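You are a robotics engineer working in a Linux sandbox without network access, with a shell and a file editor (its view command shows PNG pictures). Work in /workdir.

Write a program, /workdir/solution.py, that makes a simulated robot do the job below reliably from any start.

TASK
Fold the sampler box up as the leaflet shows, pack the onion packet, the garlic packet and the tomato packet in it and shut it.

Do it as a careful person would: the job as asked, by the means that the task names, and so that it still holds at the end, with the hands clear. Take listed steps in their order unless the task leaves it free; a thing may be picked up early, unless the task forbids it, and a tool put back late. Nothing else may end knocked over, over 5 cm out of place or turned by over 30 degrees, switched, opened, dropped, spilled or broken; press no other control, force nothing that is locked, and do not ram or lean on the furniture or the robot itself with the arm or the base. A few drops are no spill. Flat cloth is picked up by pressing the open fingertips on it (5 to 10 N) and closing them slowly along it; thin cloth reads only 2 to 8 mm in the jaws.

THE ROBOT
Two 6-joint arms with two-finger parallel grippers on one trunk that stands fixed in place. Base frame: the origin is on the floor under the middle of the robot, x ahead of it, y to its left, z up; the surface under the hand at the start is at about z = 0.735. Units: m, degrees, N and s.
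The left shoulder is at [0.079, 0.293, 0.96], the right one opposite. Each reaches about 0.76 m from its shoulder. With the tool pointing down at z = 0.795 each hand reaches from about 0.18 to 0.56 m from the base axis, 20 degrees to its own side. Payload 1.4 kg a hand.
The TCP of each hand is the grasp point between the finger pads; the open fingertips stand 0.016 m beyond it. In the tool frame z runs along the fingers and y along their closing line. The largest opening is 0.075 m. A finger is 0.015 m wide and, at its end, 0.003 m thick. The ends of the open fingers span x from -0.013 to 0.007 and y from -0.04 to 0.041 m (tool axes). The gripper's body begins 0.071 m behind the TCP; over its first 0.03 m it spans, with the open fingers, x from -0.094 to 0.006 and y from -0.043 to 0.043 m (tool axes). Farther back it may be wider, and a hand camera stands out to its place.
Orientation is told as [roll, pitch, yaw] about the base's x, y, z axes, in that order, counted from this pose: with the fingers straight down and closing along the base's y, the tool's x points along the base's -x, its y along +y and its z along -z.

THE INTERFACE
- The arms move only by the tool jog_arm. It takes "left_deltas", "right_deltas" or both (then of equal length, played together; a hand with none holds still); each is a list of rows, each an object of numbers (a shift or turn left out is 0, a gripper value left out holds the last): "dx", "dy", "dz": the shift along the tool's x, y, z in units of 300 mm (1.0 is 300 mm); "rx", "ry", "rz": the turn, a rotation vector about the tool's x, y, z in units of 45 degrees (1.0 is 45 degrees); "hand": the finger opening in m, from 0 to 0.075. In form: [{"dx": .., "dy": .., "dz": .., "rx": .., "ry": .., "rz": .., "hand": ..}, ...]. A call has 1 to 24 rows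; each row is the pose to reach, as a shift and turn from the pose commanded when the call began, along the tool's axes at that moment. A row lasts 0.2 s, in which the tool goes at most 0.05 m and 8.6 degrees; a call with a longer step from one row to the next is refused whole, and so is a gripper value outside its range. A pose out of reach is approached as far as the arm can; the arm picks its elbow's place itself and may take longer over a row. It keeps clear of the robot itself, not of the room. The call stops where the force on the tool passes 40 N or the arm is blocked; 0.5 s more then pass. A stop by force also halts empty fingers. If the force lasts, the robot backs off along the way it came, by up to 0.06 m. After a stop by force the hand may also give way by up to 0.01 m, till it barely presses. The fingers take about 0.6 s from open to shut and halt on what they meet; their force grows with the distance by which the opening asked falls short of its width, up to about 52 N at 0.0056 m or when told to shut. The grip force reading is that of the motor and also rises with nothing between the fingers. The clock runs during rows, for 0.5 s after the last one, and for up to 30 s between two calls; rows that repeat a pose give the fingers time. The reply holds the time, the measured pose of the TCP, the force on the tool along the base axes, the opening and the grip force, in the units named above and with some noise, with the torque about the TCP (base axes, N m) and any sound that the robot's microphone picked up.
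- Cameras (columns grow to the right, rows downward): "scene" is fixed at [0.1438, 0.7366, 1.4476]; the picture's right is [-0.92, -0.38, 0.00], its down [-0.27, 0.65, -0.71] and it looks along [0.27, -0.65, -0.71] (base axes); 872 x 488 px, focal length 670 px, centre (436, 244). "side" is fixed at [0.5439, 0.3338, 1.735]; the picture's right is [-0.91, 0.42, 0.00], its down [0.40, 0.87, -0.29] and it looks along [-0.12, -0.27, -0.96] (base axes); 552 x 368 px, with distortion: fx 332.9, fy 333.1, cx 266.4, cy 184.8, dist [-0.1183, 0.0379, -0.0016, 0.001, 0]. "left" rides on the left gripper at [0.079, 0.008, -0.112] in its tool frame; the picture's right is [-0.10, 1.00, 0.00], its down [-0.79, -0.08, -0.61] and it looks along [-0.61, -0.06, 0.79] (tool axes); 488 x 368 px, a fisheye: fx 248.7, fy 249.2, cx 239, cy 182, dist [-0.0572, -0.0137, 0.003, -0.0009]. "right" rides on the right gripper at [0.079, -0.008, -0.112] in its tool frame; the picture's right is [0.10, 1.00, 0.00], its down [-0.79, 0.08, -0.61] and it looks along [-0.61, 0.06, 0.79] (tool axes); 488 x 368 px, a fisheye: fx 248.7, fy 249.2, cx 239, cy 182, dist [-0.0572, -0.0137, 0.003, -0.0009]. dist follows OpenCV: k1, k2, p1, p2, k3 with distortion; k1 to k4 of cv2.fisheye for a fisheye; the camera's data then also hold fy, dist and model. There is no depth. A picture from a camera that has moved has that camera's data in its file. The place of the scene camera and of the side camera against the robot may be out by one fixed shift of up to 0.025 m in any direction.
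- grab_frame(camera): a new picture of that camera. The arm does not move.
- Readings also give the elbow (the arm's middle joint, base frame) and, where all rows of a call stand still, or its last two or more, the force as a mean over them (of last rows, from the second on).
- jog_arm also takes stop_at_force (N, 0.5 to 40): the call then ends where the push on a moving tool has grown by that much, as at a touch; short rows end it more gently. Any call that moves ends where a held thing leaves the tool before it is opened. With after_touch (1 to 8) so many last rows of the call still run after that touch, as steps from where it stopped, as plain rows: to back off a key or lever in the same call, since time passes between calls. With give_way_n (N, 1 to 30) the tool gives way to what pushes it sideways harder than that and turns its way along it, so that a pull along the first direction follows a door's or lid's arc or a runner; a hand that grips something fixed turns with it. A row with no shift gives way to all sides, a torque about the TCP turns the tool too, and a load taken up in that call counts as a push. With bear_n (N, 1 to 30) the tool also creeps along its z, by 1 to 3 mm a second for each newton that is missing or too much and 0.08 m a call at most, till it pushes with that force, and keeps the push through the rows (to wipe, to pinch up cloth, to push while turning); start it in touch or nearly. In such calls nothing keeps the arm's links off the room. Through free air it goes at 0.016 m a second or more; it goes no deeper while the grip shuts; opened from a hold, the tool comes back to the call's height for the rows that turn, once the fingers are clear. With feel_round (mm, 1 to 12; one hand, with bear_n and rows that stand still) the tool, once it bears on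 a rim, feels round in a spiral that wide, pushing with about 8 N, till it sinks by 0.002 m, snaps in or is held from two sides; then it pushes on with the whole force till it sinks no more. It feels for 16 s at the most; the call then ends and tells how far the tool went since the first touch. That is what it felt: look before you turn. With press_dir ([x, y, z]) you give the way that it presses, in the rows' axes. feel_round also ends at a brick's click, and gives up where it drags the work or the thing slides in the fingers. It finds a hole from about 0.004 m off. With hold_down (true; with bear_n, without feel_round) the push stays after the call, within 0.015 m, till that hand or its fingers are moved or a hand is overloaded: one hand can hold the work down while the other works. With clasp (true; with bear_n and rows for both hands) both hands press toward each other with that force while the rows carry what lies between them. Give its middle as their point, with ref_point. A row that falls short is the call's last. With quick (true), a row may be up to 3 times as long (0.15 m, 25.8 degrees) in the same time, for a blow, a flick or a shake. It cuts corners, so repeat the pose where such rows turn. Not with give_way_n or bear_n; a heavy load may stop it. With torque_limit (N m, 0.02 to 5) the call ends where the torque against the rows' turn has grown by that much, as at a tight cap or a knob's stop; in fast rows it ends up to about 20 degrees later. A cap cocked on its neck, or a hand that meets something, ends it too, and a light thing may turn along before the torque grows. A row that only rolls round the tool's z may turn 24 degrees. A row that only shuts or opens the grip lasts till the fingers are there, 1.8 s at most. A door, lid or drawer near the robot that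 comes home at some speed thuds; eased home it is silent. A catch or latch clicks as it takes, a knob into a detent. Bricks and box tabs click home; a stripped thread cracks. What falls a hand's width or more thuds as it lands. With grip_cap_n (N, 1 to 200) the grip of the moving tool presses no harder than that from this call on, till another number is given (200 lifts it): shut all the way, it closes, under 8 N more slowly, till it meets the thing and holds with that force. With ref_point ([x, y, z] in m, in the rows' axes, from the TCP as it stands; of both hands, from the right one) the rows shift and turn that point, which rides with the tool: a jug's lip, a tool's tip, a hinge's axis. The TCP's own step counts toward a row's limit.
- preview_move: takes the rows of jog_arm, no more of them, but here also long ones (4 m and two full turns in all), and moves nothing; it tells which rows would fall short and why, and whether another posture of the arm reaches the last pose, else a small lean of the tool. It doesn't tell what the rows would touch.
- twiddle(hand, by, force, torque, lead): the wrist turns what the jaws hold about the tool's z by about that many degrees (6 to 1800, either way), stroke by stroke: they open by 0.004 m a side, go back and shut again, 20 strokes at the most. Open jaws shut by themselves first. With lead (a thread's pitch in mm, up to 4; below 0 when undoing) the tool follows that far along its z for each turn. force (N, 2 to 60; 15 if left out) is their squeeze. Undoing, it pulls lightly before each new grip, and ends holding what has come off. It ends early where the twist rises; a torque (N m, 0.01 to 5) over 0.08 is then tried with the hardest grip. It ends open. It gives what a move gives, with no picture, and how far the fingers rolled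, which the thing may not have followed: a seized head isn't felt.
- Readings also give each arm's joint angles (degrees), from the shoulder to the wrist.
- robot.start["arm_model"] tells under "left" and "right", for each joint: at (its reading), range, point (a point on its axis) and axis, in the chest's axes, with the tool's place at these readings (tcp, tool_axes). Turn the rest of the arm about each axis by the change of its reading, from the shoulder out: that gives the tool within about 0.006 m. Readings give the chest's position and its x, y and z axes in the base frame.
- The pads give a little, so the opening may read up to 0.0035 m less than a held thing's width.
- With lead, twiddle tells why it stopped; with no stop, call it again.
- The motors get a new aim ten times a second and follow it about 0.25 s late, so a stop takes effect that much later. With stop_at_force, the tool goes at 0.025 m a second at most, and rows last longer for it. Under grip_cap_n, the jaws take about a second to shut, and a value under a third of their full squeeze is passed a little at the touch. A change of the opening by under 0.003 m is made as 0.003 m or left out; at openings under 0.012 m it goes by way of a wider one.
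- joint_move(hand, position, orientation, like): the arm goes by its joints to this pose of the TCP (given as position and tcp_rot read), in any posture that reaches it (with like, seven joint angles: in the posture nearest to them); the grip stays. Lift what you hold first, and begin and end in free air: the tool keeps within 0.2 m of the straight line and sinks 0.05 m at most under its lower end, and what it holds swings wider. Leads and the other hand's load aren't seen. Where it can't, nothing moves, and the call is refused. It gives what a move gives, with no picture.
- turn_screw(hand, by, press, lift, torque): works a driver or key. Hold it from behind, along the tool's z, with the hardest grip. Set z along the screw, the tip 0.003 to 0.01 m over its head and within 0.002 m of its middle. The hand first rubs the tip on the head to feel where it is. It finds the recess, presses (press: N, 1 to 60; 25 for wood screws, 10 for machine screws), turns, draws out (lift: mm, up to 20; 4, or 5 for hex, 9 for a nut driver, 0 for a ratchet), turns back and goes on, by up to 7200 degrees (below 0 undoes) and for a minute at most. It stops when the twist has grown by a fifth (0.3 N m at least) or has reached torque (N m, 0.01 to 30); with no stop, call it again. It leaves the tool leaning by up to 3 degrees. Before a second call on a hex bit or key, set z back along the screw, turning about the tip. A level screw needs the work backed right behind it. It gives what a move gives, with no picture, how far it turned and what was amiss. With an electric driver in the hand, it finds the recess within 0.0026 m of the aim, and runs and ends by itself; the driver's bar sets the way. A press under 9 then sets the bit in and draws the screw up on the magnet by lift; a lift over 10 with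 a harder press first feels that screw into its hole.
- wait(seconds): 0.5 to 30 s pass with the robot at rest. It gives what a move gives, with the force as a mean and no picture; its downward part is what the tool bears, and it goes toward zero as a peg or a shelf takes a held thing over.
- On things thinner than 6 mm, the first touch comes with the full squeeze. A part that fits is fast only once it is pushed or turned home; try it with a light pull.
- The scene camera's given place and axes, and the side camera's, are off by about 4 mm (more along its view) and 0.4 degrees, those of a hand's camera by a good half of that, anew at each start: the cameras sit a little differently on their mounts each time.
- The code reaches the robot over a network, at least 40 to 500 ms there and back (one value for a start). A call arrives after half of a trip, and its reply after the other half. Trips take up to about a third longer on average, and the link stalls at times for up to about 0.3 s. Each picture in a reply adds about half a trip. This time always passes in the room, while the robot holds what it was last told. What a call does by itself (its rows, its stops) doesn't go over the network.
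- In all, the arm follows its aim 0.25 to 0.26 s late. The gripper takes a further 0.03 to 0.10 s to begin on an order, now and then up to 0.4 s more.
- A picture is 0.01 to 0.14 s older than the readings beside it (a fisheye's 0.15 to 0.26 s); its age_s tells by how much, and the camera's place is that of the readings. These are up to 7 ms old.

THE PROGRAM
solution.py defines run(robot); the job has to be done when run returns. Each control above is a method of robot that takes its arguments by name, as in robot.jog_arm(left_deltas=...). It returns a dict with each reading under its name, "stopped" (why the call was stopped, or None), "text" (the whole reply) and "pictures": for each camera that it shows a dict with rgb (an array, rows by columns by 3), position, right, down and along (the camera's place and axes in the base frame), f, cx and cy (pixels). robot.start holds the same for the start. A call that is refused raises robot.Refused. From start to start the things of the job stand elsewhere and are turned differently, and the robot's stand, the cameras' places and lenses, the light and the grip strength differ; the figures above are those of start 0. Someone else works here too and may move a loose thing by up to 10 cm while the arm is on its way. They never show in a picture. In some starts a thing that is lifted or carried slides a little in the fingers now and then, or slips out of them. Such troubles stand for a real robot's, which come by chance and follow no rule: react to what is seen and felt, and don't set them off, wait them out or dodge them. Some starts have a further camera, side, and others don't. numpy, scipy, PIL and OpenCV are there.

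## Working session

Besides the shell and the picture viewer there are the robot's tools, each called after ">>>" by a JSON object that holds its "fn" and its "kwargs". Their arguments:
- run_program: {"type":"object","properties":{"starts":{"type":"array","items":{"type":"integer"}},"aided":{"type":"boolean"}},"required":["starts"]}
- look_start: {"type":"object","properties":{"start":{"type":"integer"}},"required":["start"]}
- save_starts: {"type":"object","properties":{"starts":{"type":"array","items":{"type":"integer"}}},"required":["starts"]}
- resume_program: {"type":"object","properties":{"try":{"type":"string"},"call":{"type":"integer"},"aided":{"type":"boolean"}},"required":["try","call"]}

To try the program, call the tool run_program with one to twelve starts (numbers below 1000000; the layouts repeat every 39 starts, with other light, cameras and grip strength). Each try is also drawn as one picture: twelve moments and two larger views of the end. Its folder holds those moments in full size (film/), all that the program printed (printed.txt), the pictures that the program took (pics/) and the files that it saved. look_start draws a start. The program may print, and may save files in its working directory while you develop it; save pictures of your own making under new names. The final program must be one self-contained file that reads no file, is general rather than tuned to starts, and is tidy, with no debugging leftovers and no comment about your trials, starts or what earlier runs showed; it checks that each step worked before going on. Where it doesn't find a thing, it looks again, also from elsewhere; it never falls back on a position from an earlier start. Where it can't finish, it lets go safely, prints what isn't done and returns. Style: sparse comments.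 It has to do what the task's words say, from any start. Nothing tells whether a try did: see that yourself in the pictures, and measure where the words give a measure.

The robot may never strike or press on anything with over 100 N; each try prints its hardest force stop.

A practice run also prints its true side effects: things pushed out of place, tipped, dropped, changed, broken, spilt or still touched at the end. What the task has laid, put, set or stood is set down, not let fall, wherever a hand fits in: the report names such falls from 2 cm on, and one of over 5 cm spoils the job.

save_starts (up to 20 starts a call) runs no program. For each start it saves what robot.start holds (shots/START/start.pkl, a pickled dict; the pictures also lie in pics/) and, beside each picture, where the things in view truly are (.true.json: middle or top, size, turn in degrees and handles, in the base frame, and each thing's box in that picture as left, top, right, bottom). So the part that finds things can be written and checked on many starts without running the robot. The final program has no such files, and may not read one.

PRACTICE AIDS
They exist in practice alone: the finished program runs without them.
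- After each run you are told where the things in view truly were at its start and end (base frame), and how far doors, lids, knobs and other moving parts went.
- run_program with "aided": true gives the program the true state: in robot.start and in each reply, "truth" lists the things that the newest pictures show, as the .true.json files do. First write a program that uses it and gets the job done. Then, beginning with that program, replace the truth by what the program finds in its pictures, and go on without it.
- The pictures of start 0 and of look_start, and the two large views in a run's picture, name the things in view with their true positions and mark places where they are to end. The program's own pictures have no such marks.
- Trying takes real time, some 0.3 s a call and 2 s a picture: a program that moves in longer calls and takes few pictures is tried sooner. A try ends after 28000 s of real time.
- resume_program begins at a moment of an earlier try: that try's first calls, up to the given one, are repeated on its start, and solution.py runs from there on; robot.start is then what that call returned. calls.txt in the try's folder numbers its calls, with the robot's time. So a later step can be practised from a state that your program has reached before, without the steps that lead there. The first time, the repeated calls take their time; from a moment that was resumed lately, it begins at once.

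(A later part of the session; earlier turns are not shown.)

>>> {"fn": "run_program", "kwargs": {"starts": [118,120,121,123,124,125,126,127,128,129,131,132], "aided": false}}

```text
start 118: the program ran to its end; ended at 2801 s after 1948 calls; force stops 1, the hardest at 40 N; side effects: none; picture: runs/093_start118/film.png
truly, at the start (base frame, m): sampler box middle [0.348, 0.194, 0.736], turned -11.0 degrees; onion packet middle [0.515, -0.013, 0.751], turned -111.0 degrees; sampler box inside top [0.348, 0.195, 0.738], turned -11.0 degrees; garlic packet middle [0.488, -0.097, 0.751], turned -108.0 degrees; tomato packet middle [0.461, -0.18, 0.751], turned -105.0 degrees; sampler box front wall middle [0.33, 0.102, 0.736], turned to -0.0 degrees (shut 90.0, open 0.0); sampler box wall top middle [0.325, 0.076, 0.736], turned to -0.0 degrees (shut 90.0, open 0.0); sampler box right side middle [0.466, 0.171, 0.736], turned to 0.0 degrees (shut 90.0, open 0.0); sampler box back wall middle [0.365, 0.285, 0.736], turned to -0.0 degrees (shut 90.0, open 0.0); sampler box inner wall middle [0.32, 0.05, 0.736], turned to 0.0 degrees (shut 90.0, open 0.0); sampler box right front ear middle [0.447, 0.077, 0.736], turned to -0.0 degrees (shut 90.0, open 0.0); sampler box left side middle [0.23, 0.217, 0.736], turned to 0.0 degrees (shut 90.0, open 0.0); sampler box right back ear middle [0.483, 0.261, 0.736], turned to 0.0 degrees (shut 90.0, open 0.0); sampler box left front ear middle [0.212, 0.123, 0.736], turned to -0.0 degrees (shut 90.0, open 0.0); sampler box left back ear middle [0.247, 0.307, 0.736], turned to 0.0 degrees (shut 90.0, open 0.0); sampler box lid middle [0.382, 0.37, 0.736], turned to -0.0 degrees (shut 90.0, open 0.0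)
truly, at the end (base frame, m): sampler box inside top [0.318, 0.073, 0.738], turned 0.0 degrees; sampler box back wall middle [0.318, 0.142, 0.76], turned to 87.5 degrees (shut 90.0, open 0.0); sampler box left back ear middle [0.248, 0.138, 0.76], turned to 89.5 degrees (shut 90.0, open 0.0); sampler box lid middle [0.318, 0.079, 0.78], turned to 95.4 degrees (shut 90.0, open 0.0); sampler box left lid wing middle [0.226, 0.077, 0.762], turned to 88.6 degrees (shut 90.0, open 0.0); sampler box left side middle [0.221, 0.072, 0.76], turned to 89.7 degrees (shut 90.0, open 0.0); sampler box right lid wing middle [0.41, 0.077, 0.762], turned to 89.4 degrees (shut 90.0, open 0.0); sampler box right side middle [0.414, 0.072, 0.76], turned to 90.4 degrees (shut 90.0, open 0.0); sampler box wall top middle [0.318, 0.006, 0.784], turned to 89.6 degrees (shut 90.0, open 0.0); sampler box lid flap middle [0.318, 0.014, 0.758], turned to 84.2 degrees (shut 90.0, open 0.0); sampler box inner wall middle [0.318, 0.01, 0.76], turned to 89.5 degrees (shut 90.0, open 0.0); sampler box front wall middle [0.318, 0.002, 0.76], turned to 89.4 degrees (shut 90.0, open 0.0); packet tray middle [0.488, -0.097, 0.74], turned 162.0 degrees
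truly, parts that move: sampler box front wall turns from 90 (shut) to 0 (open) degrees: -0 at the start, -4 to 91.6 on the way, 89.4 at the end; sampler box wall top turns from 90 (shut) to 0 (open) degrees: -0 at the start, -0.4 to 111.5 on the way, 89.6 at the end; sampler box right side turns from 90 (shut) to 0 (open) degrees: 0 at the start, 0 to 139.4 on the way, 90.4 at the end; sampler box back wall turns from 90 (shut) to 0 (open) degrees: -0 at the start, -3.1 to 90.6 on the way, 87.5 at the end; sampler box inner wall turns from 90 (shut) to 0 (open) degrees: 0 at the start, -8 to 109 on the way, 89.5 at the end; sampler box right front ear turns from 90 (shut) to 0 (open) degrees: -0 at the start, -6.7 to 125.1 on the way, 89.6 at the end; sampler box left side turns from 90 (shut) to 0 (open) degrees: 0 at the start, 0 to 144.3 on the way, 89.7 at the end; sampler box right back ear turns from 90 (shut) to 0 (open) degrees: 0 at the start, -6.8 to 165.1 on the way, 89.4 at the end
The box is folded, packed and shut.

start 120: the program ran to its end; ended at 1747 s after 1263 calls; force stops 0; side effects: none; picture: runs/093_start120/film.png
truly, at the start (base frame, m): sampler box middle [0.476, -0.072, 0.736], turned -36.0 degrees; onion packet middle [0.53, -0.349, 0.751], turned 15.0 degrees; sampler box inside top [0.477, -0.07, 0.738], turned -36.0 degrees; garlic packet middle [0.613, -0.322, 0.751], turned 18.0 degrees; tomato packet middle [0.697, -0.295, 0.751], turned 21.0 degrees; sampler box left front ear middle [0.323, -0.078, 0.736], turned to -0.0 degrees (shut 90.0, open 0.0); sampler box left side middle [0.378, -0.001, 0.736], turned to 0.0 degrees (shut 90.0, open 0.0); sampler box left back ear middle [0.433, 0.073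, 0.736], turned to 0.0 degrees (shut 90.0, open 0.0); sampler box front wall middle [0.421, -0.147, 0.736], turned to -0.0 degrees (shut 90.0, open 0.0); sampler box wall top middle [0.405, -0.168, 0.736], turned to -0.0 degrees (shut 90.0, open 0.0); sampler box inner wall middle [0.39, -0.19, 0.736], turned to 0.0 degrees (shut 90.0, open 0.0); sampler box back wall middle [0.53, 0.003, 0.736], turned to -0.0 degrees (shut 90.0, open 0.0); sampler box left lid wing middle [0.495, 0.141, 0.736], turned to 0.0 degrees (shut 90.0, open 0.0); sampler box right front ear middle [0.517, -0.219, 0.736], turned to -0.0 degrees (shut 90.0, open 0.0); sampler box lid middle [0.582, 0.074, 0.736], turned to -0.0 degrees (shut 90.0, open 0.0); sampler box right side middle [0.573, -0.142, 0.736], turned to 0.0 degrees (shut 90.0, open 0.0)
truly, at the end (base frame, m): sampler box inside top [0.451, -0.053, 0.738], turned 18.0 degrees; sampler box left side middle [0.36, -0.085, 0.76], turned to 91.0 degrees (shut 90.0, open 0.0); sampler box wall top middle [0.472, -0.117, 0.784], turned to 79.2 degrees (shut 90.0, open 0.0); sampler box front wall middle [0.473, -0.121, 0.76], turned to 89.5 degrees (shut 90.0, open 0.0); sampler box inner wall middle [0.471, -0.114, 0.762], turned to 99.8 degrees (shut 90.0, open 0.0); sampler box lid flap middle [0.469, -0.109, 0.758], turned to 84.3 degrees (shut 90.0, open 0.0); sampler box lid middle [0.449, -0.048, 0.78], turned to 95.4 degrees (shut 90.0, open 0.0); packet tray middle [0.613, -0.322, 0.74], turned -72.0 degrees; sampler box back wall middle [0.429, 0.012, 0.76], turned to 87.5 degrees (shut 90.0, open 0.0); sampler box right side middle [0.543, -0.024, 0.76], turned to 89.7 degrees (shut 90.0, open 0.0)
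truly, parts that move: sampler box left front ear turns from 90 (shut) to 0 (open) degrees: -0 at the start, -4.8 to 123.6 on the way, 89.6 at the end; sampler box left side turns from 90 (shut) to 0 (open) degrees: 0 at the start, 0 to 138 on the way, 91 at the end; sampler box left back ear turns from 90 (shut) to 0 (open) degrees: 0 at the start, -4.9 to 160.8 on the way, 89.5 at the end; sampler box front wall turns from 90 (shut) to 0 (open) degrees: -0 at the start, -1.1 to 95.3 on the way, 89.5 at the end; sampler box wall top turns from 90 (shut) to 0 (open) degrees: -0 at the start, -0.4 to 118 on the way, 79.2 at the end; sampler box inner wall turns from 90 (shut) to 0 (open) degrees: 0 at the start, -9.6 to 113.6 on the way, 99.8 at the end; sampler box back wall turns from 90 (shut) to 0 (open) degrees: -0 at the start, -3.9 to 90.6 on the way, 87.5 at the end; sampler box left lid wing turns from 90 (shut) to 0 (open) degrees: 0 at the start, 0 to 165.7 on the way, 95.2 at the end
The box is folded, packed and shut.

start 121: the program ran to its end; ended at 1409 s after 956 calls; force stops 0; side effects: none; picture: runs/093_start121/film.png
truly, at the start (base frame, m): sampler box middle [0.376, 0.166, 0.736], turned -103.0 degrees; onion packet middle [0.359, -0.12, 0.751], turned -35.0 degrees; sampler box inside top [0.378, 0.166, 0.738], turned -103.0 degrees; garlic packet middle [0.433, -0.167, 0.751], turned -32.0 degrees; tomato packet middle [0.508, -0.213, 0.751], turned -29.0 degrees; sampler box front wall middle [0.286, 0.187, 0.736], turned to -0.0 degrees (shut 90.0, open 0.0); sampler box right front ear middle [0.257, 0.07, 0.736], turned to -0.0 degrees (shut 90.0, open 0.0); sampler box wall top middle [0.259, 0.193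, 0.736], turned to -0.0 degrees (shut 90.0, open 0.0); sampler box right side middle [0.349, 0.049, 0.736], turned to 0.0 degrees (shut 90.0, open 0.0); sampler box inner wall middle [0.234, 0.199, 0.736], turned to -0.0 degrees (shut 90.0, open 0.0); sampler box back wall middle [0.467, 0.146, 0.736], turned to -0.0 degrees (shut 90.0, open 0.0); sampler box right back ear middle [0.439, 0.029, 0.736], turned to 0.0 degrees (shut 90.0, open 0.0); sampler box left front ear middle [0.31, 0.304, 0.736], turned to -0.0 degrees (shut 90.0, open 0.0); sampler box left side middle [0.403, 0.284, 0.736], turned to 0.0 degrees (shut 90.0, open 0.0); sampler box left back ear middle [0.493, 0.263, 0.736], turned to 0.0 degrees (shut 90.0, open 0.0); sampler box lid middle [0.552, 0.126, 0.736], turned to -0.0 degrees (shut 90.0, open 0.0)
truly, at the end (base frame, m): sampler box inside top [0.349, 0.077, 0.738], turned -1.0 degrees; sampler box back wall middle [0.35, 0.145, 0.76], turned to 87.4 degrees (shut 90.0, open 0.0); packet tray middle [0.433, -0.167, 0.74], turned -122.0 degrees; sampler box lid middle [0.349, 0.082, 0.781], turned to 94.9 degrees (shut 90.0, open 0.0); sampler box left lid wing middle [0.256, 0.082, 0.763], turned to 87.9 degrees (shut 90.0, open 0.0); sampler box left side middle [0.253, 0.077, 0.76], turned to 90.6 degrees (shut 90.0, open 0.0); sampler box right lid wing middle [0.441, 0.078, 0.763], turned to 88.7 degrees (shut 90.0, open 0.0); sampler box right side middle [0.445, 0.073, 0.76], turned to 90.0 degrees (shut 90.0, open 0.0); sampler box wall top middle [0.347, 0.009, 0.784], turned to 88.7 degrees (shut 90.0, open 0.0); sampler box lid flap middle [0.348, 0.017, 0.759], turned to 84.8 degrees (shut 90.0, open 0.0); sampler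 box inner wall middle [0.348, 0.013, 0.761], turned to 90.4 degrees (shut 90.0, open 0.0); sampler box front wall middle [0.347, 0.006, 0.76], turned to 89.4 degrees (shut 90.0, open 0.0)
truly, parts that move: sampler box front wall turns from 90 (shut) to 0 (open) degrees: -0 at the start, -0.1 to 92.2 on the way, 89.4 at the end; sampler box right front ear turns from 90 (shut) to 0 (open) degrees: -0 at the start, -7.8 to 123.5 on the way, 89.6 at the end; sampler box wall top turns from 90 (shut) to 0 (open) degrees: -0 at the start, -0.3 to 103.2 on the way, 88.7 at the end; sampler box right side turns from 90 (shut) to 0 (open) degrees: 0 at the start, 0 to 139.9 on the way, 90 at the end; sampler box inner wall turns from 90 (shut) to 0 (open) degrees: -0 at the start, -0.7 to 109.9 on the way, 90.4 at the end; sampler box back wall turns from 90 (shut) to 0 (open) degrees: -0 at the start, -3.4 to 90.6 on the way, 87.4 at the end; sampler box right back ear turns from 90 (shut) to 0 (open) degrees: 0 at the start, -8.1 to 167.9 on the way, 89.4 at the end; sampler box left front ear turns from 90 (shut) to 0 (open) degrees: -0 at the start, -7 to 124.8 on the way, 89.6 at the end
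The box is folded, packed and shut.

start 123: the program ran to its end; ended at 1739 s after 1203 calls; force stops 0; side effects: none; picture: runs/093_start123/film.png
truly, at the start (base frame, m): sampler box middle [0.41, 0.226, 0.736], turned -56.0 degrees; onion packet middle [0.43, -0.067, 0.751], turned -137.0 degrees; sampler box inside top [0.411, 0.227, 0.738], turned -56.0 degrees; garlic packet middle [0.369, -0.131, 0.751], turned -134.0 degrees; tomato packet middle [0.309, -0.194, 0.751], turned -131.0 degrees; packet tray middle [0.369, -0.131, 0.74], turned 136.0 degrees; sampler box inner wall middle [0.289, 0.144, 0.736], turned to 0.0 degrees (shut 90.0, open 0.0); sampler box wall top middle [0.311, 0.158, 0.736], turned to -0.0 degrees (shut 90.0, open 0.0); sampler box front wall middle [0.333, 0.174, 0.736], turned to -0.0 degrees (shut 90.0, open 0.0); sampler box left front ear middle [0.264, 0.272, 0.736], turned to -0.0 degrees (shut 90.0, open 0.0); sampler box right front ear middle [0.399, 0.073, 0.736], turned to -0.0 degrees (shut 90.0, open 0.0); sampler box left side middle [0.343, 0.325, 0.736], turned to 0.0 degrees (shut 90.0, open 0.0); sampler box right side middle [0.478, 0.126, 0.736], turned to 0.0 degrees (shut 90.0, open 0.0); sampler box back wall middle [0.487, 0.278, 0.736], turned to -0.0 degrees (shut 90.0, open 0.0); sampler box left back ear middle [0.419, 0.377, 0.736], turned to 0.0 degrees (shut 90.0, open 0.0); sampler box right back ear middle [0.554, 0.178, 0.736], turned to 0.0 degrees (shut 90.0, open 0.0)
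truly, at the end (base frame, m): sampler box inside top [0.348, 0.08, 0.738], turned 33.0 degrees; sampler box back wall middle [0.31, 0.137, 0.76], turned to 87.6 degrees (shut 90.0, open 0.0); packet tray middle [0.369, -0.131, 0.74], turned 136.0 degrees; sampler box right lid wing middle [0.424, 0.134, 0.762], turned to 87.8 degrees (shut 90.0, open 0.0); sampler box lid middle [0.345, 0.084, 0.78], turned to 95.4 degrees (shut 90.0, open 0.0); sampler box right side middle [0.43, 0.132, 0.76], turned to 89.7 degrees (shut 90.0, open 0.0); sampler box left lid wing middle [0.27, 0.032, 0.762], turned to 93.7 degrees (shut 90.0, open 0.0); sampler box wall top middle [0.385, 0.023, 0.784], turned to 88.9 degrees (shut 90.0, open 0.0); sampler box left side middle [0.268, 0.025, 0.76], turned to 89.7 degrees (shut 90.0, open 0.0); sampler box inner wall middle [0.383, 0.026, 0.761], turned to 90.2 degrees (shut 90.0, open 0.0); sampler box front wall middle [0.387, 0.02, 0.76], turned to 89.4 degrees (shut 90.0, open 0.0)
truly, parts that move: sampler box inner wall turns from 90 (shut) to 0 (open) degrees: 0 at the start, -3.8 to 113.1 on the way, 90.2 at the end; sampler box wall top turns from 90 (shut) to 0 (open) degrees: -0 at the start, -0.1 to 115.1 on the way, 88.9 at the end; sampler box front wall turns from 90 (shut) to 0 (open) degrees: -0 at the start, -0.2 to 93.4 on the way, 89.4 at the end; sampler box left front ear turns from 90 (shut) to 0 (open) degrees: -0 at the start, -5.6 to 125.6 on the way, 89.6 at the end; sampler box right front ear turns from 90 (shut) to 0 (open) degrees: -0 at the start, -4.3 to 124 on the way, 89.6 at the end; sampler box left side turns from 90 (shut) to 0 (open) degrees: 0 at the start, 0 to 138.5 on the way, 89.7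 at the end; sampler box right side turns from 90 (shut) to 0 (open) degrees: 0 at the start, 0 to 137.7 on the way, 89.7 at the end; sampler box back wall turns from 90 (shut) to 0 (open) degrees: -0 at the start, -1.8 to 90.6 on the way, 87.6 at the end
The box is folded, packed and shut.

start 124: the program ran to its end; ended at 1897 s after 1240 calls; force stops 3, the hardest at 43 N; side effects: none; picture: runs/093_start124/film.png
truly, at the start (base frame, m): sampler box middle [0.417, 0.075, 0.736], turned -94.0 degrees; onion packet middle [0.438, -0.274, 0.751], turned 18.0 degrees; sampler box inside top [0.419, 0.075, 0.738], turned -94.0 degrees; garlic packet middle [0.52, -0.243, 0.751], turned 21.0 degrees; tomato packet middle [0.602, -0.212, 0.751], turned 24.0 degrees; sampler box inner wall middle [0.271, 0.086, 0.736], turned to 0.0 degrees (shut 90.0, open 0.0); sampler box wall top middle [0.298, 0.084, 0.736], turned to -0.0 degrees (shut 90.0, open 0.0); sampler box front wall middle [0.325, 0.082, 0.736], turned to -0.0 degrees (shut 90.0, open 0.0); sampler box right front ear middle [0.314, -0.038, 0.736], turned to -0.0 degrees (shut 90.0, open 0.0); packet tray middle [0.52, -0.243, 0.74], turned -69.0 degrees; sampler box right side middle [0.408, -0.045, 0.736], turned to 0.0 degrees (shut 90.0, open 0.0); sampler box left front ear middle [0.331, 0.202, 0.736], turned to -0.0 degrees (shut 90.0, open 0.0); sampler box left side middle [0.426, 0.195, 0.736], turned to 0.0 degrees (shut 90.0, open 0.0); sampler box right back ear middle [0.5, -0.051, 0.736], turned to 0.0 degrees (shut 90.0, open 0.0); sampler box back wall middle [0.51, 0.068, 0.736], turned to -0.0 degrees (shut 90.0, open 0.0); sampler box left back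 ear middle [0.518, 0.188, 0.736], turned to 0.0 degrees (shut 90.0, open 0.0)
truly, at the end (base frame, m): sampler box inside top [0.376, 0.052, 0.738], turned 37.0 degrees; sampler box back wall middle [0.335, 0.106, 0.76], turned to 87.5 degrees (shut 90.0, open 0.0); packet tray middle [0.52, -0.243, 0.74], turned -69.0 degrees; sampler box lid middle [0.373, 0.056, 0.781], turned to 95.0 degrees (shut 90.0, open 0.0); sampler box right side middle [0.454, 0.109, 0.76], turned to 89.9 degrees (shut 90.0, open 0.0); sampler box left side middle [0.3, -0.008, 0.76], turned to 89.7 degrees (shut 90.0, open 0.0); sampler box left lid wing middle [0.301, -0.002, 0.763], turned to 87.8 degrees (shut 90.0, open 0.0); sampler box wall top middle [0.417, -0.002, 0.784], turned to 85.5 degrees (shut 90.0, open 0.0); sampler box front wall middle [0.419, -0.005, 0.76], turned to 89.4 degrees (shut 90.0, open 0.0); sampler box inner wall middle [0.415, 0.001, 0.761], turned to 93.6 degrees (shut 90.0, open 0.0); sampler box lid flap middle [0.412, 0.004, 0.759], turned to 84.7 degrees (shut 90.0, open 0.0)
truly, parts that move: sampler box inner wall turns from 90 (shut) to 0 (open) degrees: 0 at the start, -3.5 to 124.9 on the way, 93.6 at the end; sampler box wall top turns from 90 (shut) to 0 (open) degrees: -0 at the start, -0.5 to 88 on the way, 85.5 at the end; sampler box front wall turns from 90 (shut) to 0 (open) degrees: -0 at the start, -0.7 to 96.2 on the way, 89.4 at the end; sampler box right front ear turns from 90 (shut) to 0 (open) degrees: -0 at the start, -6 to 122.8 on the way, 89.6 at the end; sampler box right side turns from 90 (shut) to 0 (open) degrees: 0 at the start, 0 to 138.7 on the way, 89.9 at the end; sampler box left front ear turns from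 90 (shut) to 0 (open) degrees: -0 at the start, -6.7 to 124.9 on the way, 89.6 at the end; sampler box left side turns from 90 (shut) to 0 (open) degrees: 0 at the start, 0 to 139.4 on the way, 89.7 at the end; sampler box right back ear turns from 90 (shut) to 0 (open) degrees: 0 at the start, -6.2 to 159.3 on the way, 89.4 at the end
The box is folded, packed and shut.

start 125: the program ran to its end; ended at 2257 s after 1608 calls; force stops 0; side effects: none; picture: runs/093_start125/film.png
truly, at the start (base frame, m): sampler box middle [0.352, 0.176, 0.736], turned -35.0 degrees; onion packet middle [0.312, -0.074, 0.751], turned -98.0 degrees; sampler box inside top [0.353, 0.177, 0.738], turned -35.0 degrees; garlic packet middle [0.304, -0.162, 0.751], turned -95.0 degrees; tomato packet middle [0.297, -0.249, 0.751], turned -92.0 degrees; sampler box front wall middle [0.298, 0.1, 0.736], turned to -0.0 degrees (shut 90.0, open 0.0); sampler box right side middle [0.45, 0.107, 0.736], turned to 0.0 degrees (shut 90.0, open 0.0); sampler box back wall middle [0.405, 0.252, 0.736], turned to -0.0 degrees (shut 90.0, open 0.0); sampler box wall top middle [0.283, 0.078, 0.736], turned to -0.0 degrees (shut 90.0, open 0.0); sampler box right front ear middle [0.395, 0.029, 0.736], turned to -0.0 degrees (shut 90.0, open 0.0); sampler box right back ear middle [0.503, 0.182, 0.736], turned to 0.0 degrees (shut 90.0, open 0.0); sampler box inner wall middle [0.267, 0.057, 0.736], turned to 0.0 degrees (shut 90.0, open 0.0); sampler box left side middle [0.254, 0.245, 0.736], turned to 0.0 degrees (shut 90.0, open 0.0); sampler box left front ear middle [0.199, 0.168, 0.736], turned to -0.0 degrees (shut 90.0, open 0.0); sampler box left back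 ear middle [0.307, 0.32, 0.736], turned to 0.0 degrees (shut 90.0, open 0.0); packet tray middle [0.304, -0.162, 0.74], turned 175.0 degrees
truly, at the end (base frame, m): sampler box inside top [0.304, 0.118, 0.738], turned -16.0 degrees; sampler box back wall middle [0.323, 0.184, 0.76], turned to 87.5 degrees (shut 90.0, open 0.0); sampler box lid middle [0.306, 0.123, 0.78], turned to 95.4 degrees (shut 90.0, open 0.0); sampler box left lid wing middle [0.217, 0.147, 0.762], turned to 89.3 degrees (shut 90.0, open 0.0); sampler box left side middle [0.211, 0.143, 0.76], turned to 89.9 degrees (shut 90.0, open 0.0); packet tray middle [0.308, -0.172, 0.74], turned 172.0 degrees; sampler box right lid wing middle [0.392, 0.096, 0.763], turned to 94.4 degrees (shut 90.0, open 0.0); sampler box wall top middle [0.285, 0.053, 0.784], turned to 90.0 degrees (shut 90.0, open 0.0); sampler box right side middle [0.396, 0.09, 0.76], turned to 89.8 degrees (shut 90.0, open 0.0); sampler box inner wall middle [0.286, 0.057, 0.76], turned to 89.2 degrees (shut 90.0, open 0.0); sampler box front wall middle [0.284, 0.05, 0.76], turned to 89.4 degrees (shut 90.0, open 0.0)
truly, parts that move: sampler box front wall turns from 90 (shut) to 0 (open) degrees: -0 at the start, -0.2 to 93.5 on the way, 89.4 at the end; sampler box right side turns from 90 (shut) to 0 (open) degrees: 0 at the start, 0 to 136.1 on the way, 89.8 at the end; sampler box back wall turns from 90 (shut) to 0 (open) degrees: -0 at the start, -2.6 to 90.6 on the way, 87.5 at the end; sampler box wall top turns from 90 (shut) to 0 (open) degrees: -0 at the start, -0.4 to 108.6 on the way, 90 at the end; sampler box right front ear turns from 90 (shut) to 0 (open) degrees: -0 at the start, -2.2 to 124.4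 on the way, 89.6 at the end; sampler box right back ear turns from 90 (shut) to 0 (open) degrees: 0 at the start, -2.3 to 164.3 on the way, 89.4 at the end; sampler box inner wall turns from 90 (shut) to 0 (open) degrees: 0 at the start, -9.9 to 110.6 on the way, 89.2 at the end; sampler box left side turns from 90 (shut) to 0 (open) degrees: 0 at the start, 0 to 144.2 on the way, 89.9 at the end
The box is folded, packed and shut.

start 126: the program ran to its end; ended at 2126 s after 1242 calls; force stops 1, the hardest at 40 N; side effects: none; picture: runs/093_start126/film.png
truly, at the start (base frame, m): sampler box middle [0.366, 0.162, 0.736], turned -31.0 degrees; onion packet middle [0.348, -0.134, 0.751], turned 17.0 degrees; sampler box inside top [0.367, 0.164, 0.738], turned -31.0 degrees; garlic packet middle [0.431, -0.104, 0.751], turned 20.0 degrees; tomato packet middle [0.514, -0.074, 0.751], turned 23.0 degrees; sampler box back wall middle [0.413, 0.242, 0.736], turned to -0.0 degrees (shut 90.0, open 0.0); sampler box left side middle [0.262, 0.223, 0.736], turned to 0.0 degrees (shut 90.0, open 0.0); packet tray middle [0.431, -0.104, 0.74], turned -70.0 degrees; sampler box front wall middle [0.319, 0.082, 0.736], turned to -0.0 degrees (shut 90.0, open 0.0); sampler box left back ear middle [0.309, 0.303, 0.736], turned to 0.0 degrees (shut 90.0, open 0.0); sampler box inner wall middle [0.292, 0.037, 0.736], turned to 0.0 degrees (shut 90.0, open 0.0); sampler box wall top middle [0.305, 0.059, 0.736], turned to -0.0 degrees (shut 90.0, open 0.0); sampler box left front ear middle [0.214, 0.142, 0.736], turned to -0.0 degrees (shut 90.0, open 0.0); sampler box right front ear middle [0.421, 0.02, 0.736], turned to -0.0 degrees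 (shut 90.0, open 0.0); sampler box right side middle [0.469, 0.101, 0.736], turned to 0.0 degrees (shut 90.0, open 0.0); sampler box right back ear middle [0.516, 0.181, 0.736], turned to 0.0 degrees (shut 90.0, open 0.0)
truly, at the end (base frame, m): sampler box middle [0.36, 0.08, 0.736], turned 1.0 degrees; sampler box inside top [0.36, 0.081, 0.738], turned 1.0 degrees; sampler box back wall middle [0.359, 0.15, 0.76], turned to 87.5 degrees (shut 90.0, open 0.0); sampler box lid middle [0.36, 0.087, 0.78], turned to 95.4 degrees (shut 90.0, open 0.0); sampler box left lid wing middle [0.269, 0.084, 0.762], turned to 94.5 degrees (shut 90.0, open 0.0); sampler box left side middle [0.263, 0.079, 0.76], turned to 89.7 degrees (shut 90.0, open 0.0); packet tray middle [0.431, -0.104, 0.74], turned -70.0 degrees; sampler box right side middle [0.457, 0.081, 0.76], turned to 89.7 degrees (shut 90.0, open 0.0); sampler box wall top middle [0.361, 0.014, 0.784], turned to 89.0 degrees (shut 90.0, open 0.0); sampler box inner wall middle [0.361, 0.017, 0.761], turned to 90.1 degrees (shut 90.0, open 0.0); sampler box front wall middle [0.361, 0.01, 0.76], turned to 89.4 degrees (shut 90.0, open 0.0)
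truly, parts that move: sampler box back wall turns from 90 (shut) to 0 (open) degrees: -0 at the start, -3.1 to 90.6 on the way, 87.5 at the end; sampler box left side turns from 90 (shut) to 0 (open) degrees: 0 at the start, 0 to 137.3 on the way, 89.7 at the end; sampler box front wall turns from 90 (shut) to 0 (open) degrees: -0 at the start, -0.2 to 94 on the way, 89.4 at the end; sampler box left back ear turns from 90 (shut) to 0 (open) degrees: 0 at the start, -3.8 to 165.7 on the way, 89.5 at the end; sampler box inner wall turns from 90 (shut) to 0 (open) degrees: 0 at the start, -9 to 110.7 on the way, 90.1 at the end; sampler box wall top turns from 90 (shut) to 0 (open) degrees: -0 at the start, -0.3 to 104.4 on the way, 89 at the end; sampler box left front ear turns from 90 (shut) to 0 (open) degrees: -0 at the start, -3.6 to 126.5 on the way, 89.6 at the end; sampler box right front ear turns from 90 (shut) to 0 (open) degrees: -0 at the start, -1.4 to 123.8 on the way, 89.6 at the end
The box is folded, packed and shut.

start 127: the program ran to its end; ended at 1470 s after 964 calls; force stops 0; side effects: none; picture: runs/093_start127/film.png
truly, at the start (base frame, m): sampler box middle [0.534, 0.25, 0.736], turned 38.0 degrees; onion packet middle [0.376, -0.172, 0.751], turned 27.0 degrees; sampler box inside top [0.533, 0.251, 0.738], turned 38.0 degrees; garlic packet middle [0.452, -0.127, 0.751], turned 30.0 degrees; tomato packet middle [0.528, -0.083, 0.751], turned 33.0 degrees; sampler box left back ear middle [0.383, 0.248, 0.736], turned to 0.0 degrees (shut 90.0, open 0.0); sampler box left side middle [0.44, 0.175, 0.736], turned to 0.0 degrees (shut 90.0, open 0.0); sampler box left lid wing middle [0.335, 0.325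, 0.736], turned to 0.0 degrees (shut 90.0, open 0.0); sampler box left front ear middle [0.499, 0.101, 0.736], turned to -0.0 degrees (shut 90.0, open 0.0); sampler box back wall middle [0.477, 0.323, 0.736], turned to -0.0 degrees (shut 90.0, open 0.0); sampler box lid middle [0.422, 0.391, 0.736], turned to -0.0 degrees (shut 90.0, open 0.0); sampler box lid flap middle [0.371, 0.456, 0.736], turned to 0.0 degrees (shut 90.0, open 0.0); sampler box front wall middle [0.592, 0.177, 0.736], turned to -0.0 degrees (shut 90.0, open 0.0); sampler box wall top middle [0.609, 0.156, 0.736], turned to -0.0 degrees (shut 90.0, open 0.0); packet tray middle [0.452, -0.127, 0.74], turned -60.0 degrees; sampler box inner wall middle [0.625, 0.136, 0.736], turned to 0.0 degrees (shut 90.0, open 0.0)
truly, at the end (base frame, m): sampler box inside top [0.377, 0.028, 0.738], turned 35.0 degrees; sampler box back wall middle [0.339, 0.084, 0.76], turned to 88.0 degrees (shut 90.0, open 0.0); packet tray middle [0.452, -0.127, 0.74], turned -60.0 degrees; sampler box lid middle [0.375, 0.032, 0.78], turned to 94.9 degrees (shut 90.0, open 0.0); sampler box right side middle [0.458, 0.082, 0.76], turned to 89.7 degrees (shut 90.0, open 0.0); sampler box left side middle [0.299, -0.028, 0.76], turned to 89.7 degrees (shut 90.0, open 0.0); sampler box left lid wing middle [0.3, -0.022, 0.762], turned to 87.9 degrees (shut 90.0, open 0.0); sampler box wall top middle [0.416, -0.028, 0.784], turned to 90.2 degrees (shut 90.0, open 0.0); sampler box front wall middle [0.418, -0.03, 0.76], turned to 89.4 degrees (shut 90.0, open 0.0); sampler box inner wall middle [0.414, -0.024, 0.76], turned to 88.9 degrees (shut 90.0, open 0.0); sampler box lid flap middle [0.411, -0.021, 0.758], turned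 to 84.8 degrees (shut 90.0, open 0.0)
truly, parts that move: sampler box left back ear turns from 90 (shut) to 0 (open) degrees: 0 at the start, -6.2 to 161.7 on the way, 90.2 at the end; sampler box left side turns from 90 (shut) to 0 (open) degrees: 0 at the start, 0 to 138.7 on the way, 89.7 at the end; sampler box left lid wing turns from 90 (shut) to 0 (open) degrees: 0 at the start, 0 to 154.2 on the way, 87.9 at the end; sampler box left front ear turns from 90 (shut) to 0 (open) degrees: -0 at the start, -6 to 124.6 on the way, 89.6 at the end; sampler box back wall turns from 90 (shut) to 0 (open) degrees: -0 at the start, -1.4 to 90.6 on the way, 88 at the end; sampler box lid turns from 90 (shut) to 0 (open) degrees: -0 at the start, -0.7 to 94.9 on the way, 94.9 at the end; sampler box lid flap turns from 90 (shut) to 0 (open) degrees: 0 at the start, 0 to 118.2 on the way, 84.8 at the end; sampler box front wall turns from 90 (shut) to 0 (open) degrees: -0 at the start, -4.4 to 93.5 on the way, 89.4 at the end
The box is folded, packed and shut.

start 128: the program ran to its end; ended at 1976 s after 1213 calls; force stops 0; side effects: none; picture: runs/093_start128/film.png
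truly, at the start (base frame, m): sampler box middle [0.375, 0.141, 0.736], turned -5.0 degrees; onion packet middle [0.541, -0.25, 0.751], turned 141.0 degrees; sampler box inside top [0.375, 0.142, 0.738], turned -5.0 degrees; garlic packet middle [0.47, -0.198, 0.751], turned 144.0 degrees; tomato packet middle [0.398, -0.147, 0.751], turned 147.0 degrees; sampler box front wall middle [0.367, 0.048, 0.736], turned to -0.0 degrees (shut 90.0, open 0.0); sampler box wall top middle [0.365, 0.021, 0.736], turned to -0.0 degrees (shut 90.0, open 0.0); sampler box left front ear middle [0.247, 0.056, 0.736], turned to -0.0 degrees (shut 90.0, open 0.0); sampler box left side middle [0.255, 0.151, 0.736], turned to 0.0 degrees (shut 90.0, open 0.0); sampler box inner wall middle [0.362, -0.005, 0.736], turned to 0.0 degrees (shut 90.0, open 0.0); sampler box back wall middle [0.382, 0.233, 0.736], turned to -0.0 degrees (shut 90.0, open 0.0); sampler box left back ear middle [0.263, 0.242, 0.736], turned to 0.0 degrees (shut 90.0, open 0.0); sampler box right front ear middle [0.486, 0.036, 0.736], turned to -0.0 degrees (shut 90.0, open 0.0); sampler box right side middle [0.494, 0.131, 0.736], turned to 0.0 degrees (shut 90.0, open 0.0); sampler box right back ear middle [0.502, 0.223, 0.736], turned to 0.0 degrees (shut 90.0, open 0.0); packet tray middle [0.47, -0.198, 0.74], turned 54.0 degrees
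truly, at the end (base frame, m): sampler box inside top [0.369, 0.105, 0.738], turned -20.0 degrees; sampler box back wall middle [0.392, 0.169, 0.76], turned to 87.5 degrees (shut 90.0, open 0.0); sampler box left lid wing middle [0.285, 0.138, 0.762], turned to 92.2 degrees (shut 90.0, open 0.0); sampler box left side middle [0.278, 0.135, 0.76], turned to 90.1 degrees (shut 90.0, open 0.0); sampler box lid middle [0.371, 0.11, 0.78], turned to 95.4 degrees (shut 90.0, open 0.0); packet tray middle [0.47, -0.199, 0.74], turned 54.0 degrees; sampler box wall top middle [0.347, 0.041, 0.784], turned to 89.3 degrees (shut 90.0, open 0.0); sampler box lid flap middle [0.35, 0.049, 0.758], turned to 84.2 degrees (shut 90.0, open 0.0); sampler box inner wall middle [0.348, 0.044, 0.76], turned to 89.8 degrees (shut 90.0, open 0.0); sampler box front wall middle [0.346, 0.038, 0.76], turned to 89.4 degrees (shut 90.0, open 0.0); sampler box right side middle [0.46, 0.071, 0.76], turned to 89.7 degrees (shut 90.0, open 0.0)
truly, parts that move: sampler box front wall turns from 90 (shut) to 0 (open) degrees: -0 at the start, -4.8 to 92.1 on the way, 89.4 at the end; sampler box wall top turns from 90 (shut) to 0 (open) degrees: -0 at the start, -0.2 to 115.6 on the way, 89.3 at the end; sampler box left front ear turns from 90 (shut) to 0 (open) degrees: -0 at the start, -18.5 to 124.4 on the way, 89.6 at the end; sampler box left side turns from 90 (shut) to 0 (open) degrees: 0 at the start, 0 to 144.8 on the way, 90.1 at the end; sampler box inner wall turns from 90 (shut) to 0 (open) degrees: 0 at the start, -7 to 110.4 on the way, 89.8 at the end; sampler box back wall turns from 90 (shut) to 0 (open) degrees: -0 at the start, -0.5 to 90.6 on the way, 87.5 at the end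; sampler box left back ear turns from 90 (shut) to 0 (open) degrees: 0 at the start, -18.8 to 162 on the way, 89.4 at the end; sampler box right front ear turns from 90 (shut) to 0 (open) degrees: -0 at the start, -8 to 117.5 on the way, 89.6 at the end
The box is folded, packed and shut.

start 129: the program ran to its end; ended at 2033 s after 1320 calls; force stops 0; side effects: none; picture: runs/093_start129/film.png
truly, at the start (base frame, m): sampler box middle [0.357, 0.224, 0.736], turned -102.0 degrees; onion packet middle [0.334, -0.236, 0.751], turned 106.0 degrees; sampler box inside top [0.359, 0.224, 0.738], turned -102.0 degrees; garlic packet middle [0.305, -0.153, 0.751], turned 109.0 degrees; tomato packet middle [0.277, -0.07, 0.751], turned 112.0 degrees; packet tray middle [0.305, -0.153, 0.74], turned 19.0 degrees; sampler box right side middle [0.333, 0.106, 0.736], turned to 0.0 degrees (shut 90.0, open 0.0); sampler box back wall middle [0.448, 0.205, 0.736], turned to -0.0 degrees (shut 90.0, open 0.0); sampler box front wall middle [0.266, 0.243, 0.736], turned to -0.0 degrees (shut 90.0, open 0.0); sampler box right back ear middle [0.423, 0.088, 0.736], turned to 0.0 degrees (shut 90.0, open 0.0); sampler box right front ear middle [0.24, 0.125, 0.736], turned to -0.0 degrees (shut 90.0, open 0.0); sampler box wall top middle [0.24, 0.248, 0.736], turned to -0.0 degrees (shut 90.0, open 0.0); sampler box inner wall middle [0.214, 0.253, 0.736], turned to 0.0 degrees (shut 90.0, open 0.0); sampler box left side middle [0.381, 0.342, 0.736], turned to 0.0 degrees (shut 90.0, open 0.0); sampler box lid middle [0.534, 0.187, 0.736], turned to -0.0 degrees (shut 90.0, open 0.0); sampler box left back ear middle [0.471, 0.323, 0.736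], turned to 0.0 degrees (shut 90.0, open 0.0)
truly, at the end (base frame, m): sampler box inside top [0.411, 0.071, 0.738], turned -10.0 degrees; packet tray middle [0.305, -0.153, 0.74], turned 19.0 degrees; sampler box back wall middle [0.423, 0.139, 0.76], turned to 87.5 degrees (shut 90.0, open 0.0); sampler box left lid wing middle [0.32, 0.091, 0.763], turned to 89.8 degrees (shut 90.0, open 0.0); sampler box left side middle [0.315, 0.086, 0.76], turned to 90.1 degrees (shut 90.0, open 0.0); sampler box lid middle [0.411, 0.077, 0.781], turned to 95.0 degrees (shut 90.0, open 0.0); sampler box wall top middle [0.399, 0.005, 0.784], turned to 84.9 degrees (shut 90.0, open 0.0); sampler box inner wall middle [0.399, 0.008, 0.761], turned to 94.2 degrees (shut 90.0, open 0.0); sampler box right lid wing middle [0.502, 0.058, 0.763], turned to 87.7 degrees (shut 90.0, open 0.0); sampler box front wall middle [0.398, 0.001, 0.76], turned to 89.4 degrees (shut 90.0, open 0.0); sampler box right side middle [0.505, 0.053, 0.76], turned to 89.7 degrees (shut 90.0, open 0.0)
truly, parts that move: sampler box right side turns from 90 (shut) to 0 (open) degrees: 0 at the start, 0 to 139 on the way, 89.7 at the end; sampler box back wall turns from 90 (shut) to 0 (open) degrees: -0 at the start, -2 to 90.6 on the way, 87.5 at the end; sampler box front wall turns from 90 (shut) to 0 (open) degrees: -0 at the start, -1 to 97.3 on the way, 89.4 at the end; sampler box right back ear turns from 90 (shut) to 0 (open) degrees: 0 at the start, -6.6 to 166.1 on the way, 89.6 at the end; sampler box right front ear turns from 90 (shut) to 0 (open) degrees: -0 at the start, -6.4 to 123.7 on the way, 89.6 at the end; sampler box wall top turns from 90 (shut) to 0 (open) degrees: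 -0 at the start, -3.8 to 88.3 on the way, 84.9 at the end; sampler box inner wall turns from 90 (shut) to 0 (open) degrees: 0 at the start, -11.2 to 127.5 on the way, 94.2 at the end; sampler box left side turns from 90 (shut) to 0 (open) degrees: 0 at the start, 0 to 139.6 on the way, 90.1 at the end
The box is folded, packed and shut.

start 131: the program ran to its end; ended at 1552 s after 970 calls; force stops 1, the hardest at 40 N; side effects: none; picture: runs/093_start131/film.png
truly, at the start (base frame, m): sampler box middle [0.346, 0.069, 0.736], turned 9.0 degrees; onion packet middle [0.443, -0.171, 0.751], turned -114.0 degrees; sampler box inside top [0.346, 0.07, 0.738], turned 9.0 degrees; garlic packet middle [0.412, -0.254, 0.751], turned -111.0 degrees; tomato packet middle [0.381, -0.336, 0.751], turned -108.0 degrees; sampler box left side middle [0.228, 0.049, 0.736], turned to 0.0 degrees (shut 90.0, open 0.0); sampler box left front ear middle [0.243, -0.044, 0.736], turned to -0.0 degrees (shut 90.0, open 0.0); sampler box front wall middle [0.361, -0.023, 0.736], turned to -0.0 degrees (shut 90.0, open 0.0); sampler box left back ear middle [0.213, 0.14, 0.736], turned to 0.0 degrees (shut 90.0, open 0.0); sampler box wall top middle [0.366, -0.049, 0.736], turned to -0.0 degrees (shut 90.0, open 0.0); sampler box back wall middle [0.331, 0.16, 0.736], turned to -0.0 degrees (shut 90.0, open 0.0); sampler box inner wall middle [0.37, -0.075, 0.736], turned to 0.0 degrees (shut 90.0, open 0.0); packet tray middle [0.412, -0.254, 0.74], turned 159.0 degrees; sampler box right side middle [0.465, 0.088, 0.736], turned to 0.0 degrees (shut 90.0, open 0.0); sampler box left lid wing middle [0.208, 0.232, 0.736], turned to 0.0 degrees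 (shut 90.0, open 0.0); sampler box lid middle [0.317, 0.247, 0.736], turned to -0.0 degrees (shut 90.0, open 0.0)
truly, at the end (base frame, m): sampler box middle [0.358, 0.115, 0.736], turned 13.0 degrees; sampler box inside top [0.357, 0.117, 0.738], turned 13.0 degrees; sampler box back wall middle [0.343, 0.184, 0.76], turned to 87.5 degrees (shut 90.0, open 0.0); packet tray middle [0.41, -0.256, 0.74], turned 160.0 degrees; sampler box lid middle [0.356, 0.122, 0.78], turned to 95.4 degrees (shut 90.0, open 0.0); sampler box left lid wing middle [0.267, 0.1, 0.762], turned to 91.6 degrees (shut 90.0, open 0.0); sampler box right lid wing middle [0.447, 0.141, 0.762], turned to 88.3 degrees (shut 90.0, open 0.0); sampler box left side middle [0.264, 0.094, 0.76], turned to 90.7 degrees (shut 90.0, open 0.0); sampler box right side middle [0.452, 0.136, 0.76], turned to 89.7 degrees (shut 90.0, open 0.0); sampler box wall top middle [0.372, 0.051, 0.783], turned to 90.6 degrees (shut 90.0, open 0.0); sampler box lid flap middle [0.37, 0.059, 0.758], turned to 84.2 degrees (shut 90.0, open 0.0); sampler box inner wall middle [0.371, 0.055, 0.76], turned to 88.5 degrees (shut 90.0, open 0.0); sampler box front wall middle [0.373, 0.048, 0.76], turned to 89.4 degrees (shut 90.0, open 0.0)
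truly, parts that move: sampler box left side turns from 90 (shut) to 0 (open) degrees: 0 at the start, 0 to 147.6 on the way, 90.7 at the end; sampler box left front ear turns from 90 (shut) to 0 (open) degrees: -0 at the start, -26 to 124.2 on the way, 89.6 at the end; sampler box front wall turns from 90 (shut) to 0 (open) degrees: -0 at the start, -5.6 to 92.4 on the way, 89.4 at the end; sampler box left back ear turns from 90 (shut) to 0 (open) degrees: 0 at the start, -26.4 to 162.1 on the way, 89.4 at the end; sampler box wall top turns from 90 (shut) to 0 (open) degrees: -0 at the start, -0.2 to 113.5 on the way, 90.6 at the end; sampler box back wall turns from 90 (shut) to 0 (open) degrees: -0 at the start, -4.4 to 90.6 on the way, 87.5 at the end; sampler box inner wall turns from 90 (shut) to 0 (open) degrees: 0 at the start, -7.4 to 110.8 on the way, 88.5 at the end; sampler box right side turns from 90 (shut) to 0 (open) degrees: 0 at the start, 0 to 147.3 on the way, 89.7 at the end
The box is folded, packed and shut.

start 132: the program ran to its end; ended at 2499 s after 1306 calls; force stops 0; side effects: none; picture: runs/093_start132/film.png
truly, at the start (base frame, m): sampler box middle [0.465, 0.069, 0.736], turned -36.0 degrees; onion packet middle [0.5, -0.256, 0.751], turned 172.0 degrees; sampler box inside top [0.466, 0.071, 0.738], turned -36.0 degrees; garlic packet middle [0.412, -0.248, 0.751], turned 175.0 degrees; tomato packet middle [0.324, -0.24, 0.751], turned 178.0 degrees; sampler box left front ear middle [0.312, 0.064, 0.736], turned to -0.0 degrees (shut 90.0, open 0.0); sampler box left side middle [0.368, 0.141, 0.736], turned to 0.0 degrees (shut 90.0, open 0.0); sampler box front wall middle [0.41, -0.005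, 0.736], turned to -0.0 degrees (shut 90.0, open 0.0); sampler box wall top middle [0.394, -0.027, 0.736], turned to -0.0 degrees (shut 90.0, open 0.0); sampler box inner wall middle [0.379, -0.048, 0.736], turned to 0.0 degrees (shut 90.0, open 0.0); sampler box left back ear middle [0.423, 0.215, 0.736], turned to 0.0 degrees (shut 90.0, open 0.0); packet tray middle [0.412, -0.248, 0.74], turned 85.0 degrees; sampler box back wall middle [0.52, 0.144, 0.736], turned to -0.0 degrees (shut 90.0, open 0.0); sampler box right front ear middle [0.506, -0.078, 0.736], turned to -0.0 degrees (shut 90.0, open 0.0); sampler box right side middle [0.562, -0.002, 0.736], turned to 0.0 degrees (shut 90.0, open 0.0); sampler box left lid wing middle [0.485, 0.282, 0.736], turned to 0.0 degrees (shut 90.0, open 0.0)
truly, at the end (base frame, m): sampler box middle [0.351, 0.067, 0.736], turned -2.0 degrees; sampler box inside top [0.351, 0.069, 0.738], turned -2.0 degrees; sampler box back wall middle [0.353, 0.137, 0.76], turned to 87.5 degrees (shut 90.0, open 0.0); packet tray middle [0.412, -0.248, 0.74], turned 85.0 degrees; sampler box lid middle [0.351, 0.074, 0.78], turned to 95.4 degrees (shut 90.0, open 0.0); sampler box left lid wing middle [0.26, 0.075, 0.762], turned to 91.2 degrees (shut 90.0, open 0.0); sampler box left side middle [0.255, 0.07, 0.76], turned to 89.7 degrees (shut 90.0, open 0.0); sampler box right side middle [0.448, 0.064, 0.76], turned to 90.1 degrees (shut 90.0, open 0.0); sampler box wall top middle [0.349, 0.001, 0.784], turned to 88.9 degrees (shut 90.0, open 0.0); sampler box inner wall middle [0.349, 0.005, 0.761], turned to 90.2 degrees (shut 90.0, open 0.0); sampler box front wall middle [0.349, -0.002, 0.76], turned to 89.4 degrees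 (shut 90.0, open 0.0)
truly, parts that move: sampler box left front ear turns from 90 (shut) to 0 (open) degrees: -0 at the start, -4.6 to 125.3 on the way, 89.6 at the end; sampler box left side turns from 90 (shut) to 0 (open) degrees: 0 at the start, 0 to 137.8 on the way, 89.7 at the end; sampler box front wall turns from 90 (shut) to 0 (open) degrees: -0 at the start, -3.3 to 93.3 on the way, 89.4 at the end; sampler box wall top turns from 90 (shut) to 0 (open) degrees: -0 at the start, -0.4 to 117.6 on the way, 88.9 at the end; sampler box inner wall turns from 90 (shut) to 0 (open) degrees: 0 at the start, -8.5 to 109.1 on the way, 90.2 at the end; sampler box left back ear turns from 90 (shut) to 0 (open) degrees: 0 at the start, -4.7 to 166.9 on the way, 89.5 at the end; sampler box back wall turns from 90 (shut) to 0 (open) degrees: -0 at the start, -0.6 to 90.6 on the way, 87.5 at the end; sampler box right front ear turns from 90 (shut) to 0 (open) degrees: -0 at the start, -6.2 to 121.4 on the way, 89.6 at the end
The box is folded, packed and shut.
```

```bash
cd /workdir/runs; ls 093_start120 093_start120/film | head -40; head -5 093_start120/calls.txt; for d in 093_*; do echo $d $(grep -ci click $d/calls.txt) $(cat $d/printed.txt | tail -1); done
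```

```text
093_start120:
calls.txt
film
film.png
pics
printed.txt
solution.py

093_start120/film:
00_0s.png
01_404s.png
02_779s.png
03_972s.png
04_1109s.png
05_1221s.png
06_1343s.png
07_1436s.png
08_1510s.png
09_1574s.png
10_1674s.png
11_1747s.png
1 0.8 s joint_move
2 1.6 s joint_move
3 1.7 s grab_frame
4 1.9 s grab_frame
5 2.0 s preview_move
093_start118 0 The box is folded, packed and shut.
093_start120 0 The box is folded, packed and shut.
093_start121 0 The box is folded, packed and shut.
093_start123 0 The box is folded, packed and shut.
093_start124 0 The box is folded, packed and shut.
093_start125 0 The box is folded, packed and shut.
093_start126 0 The box is folded, packed and shut.
093_start127 0 The box is folded, packed and shut.
093_start128 0 The box is folded, packed and shut.
093_start129 0 The box is folded, packed and shut.
093_start131 0 The box is folded, packed and shut.
093_start132 0 The box is folded, packed and shut.
```

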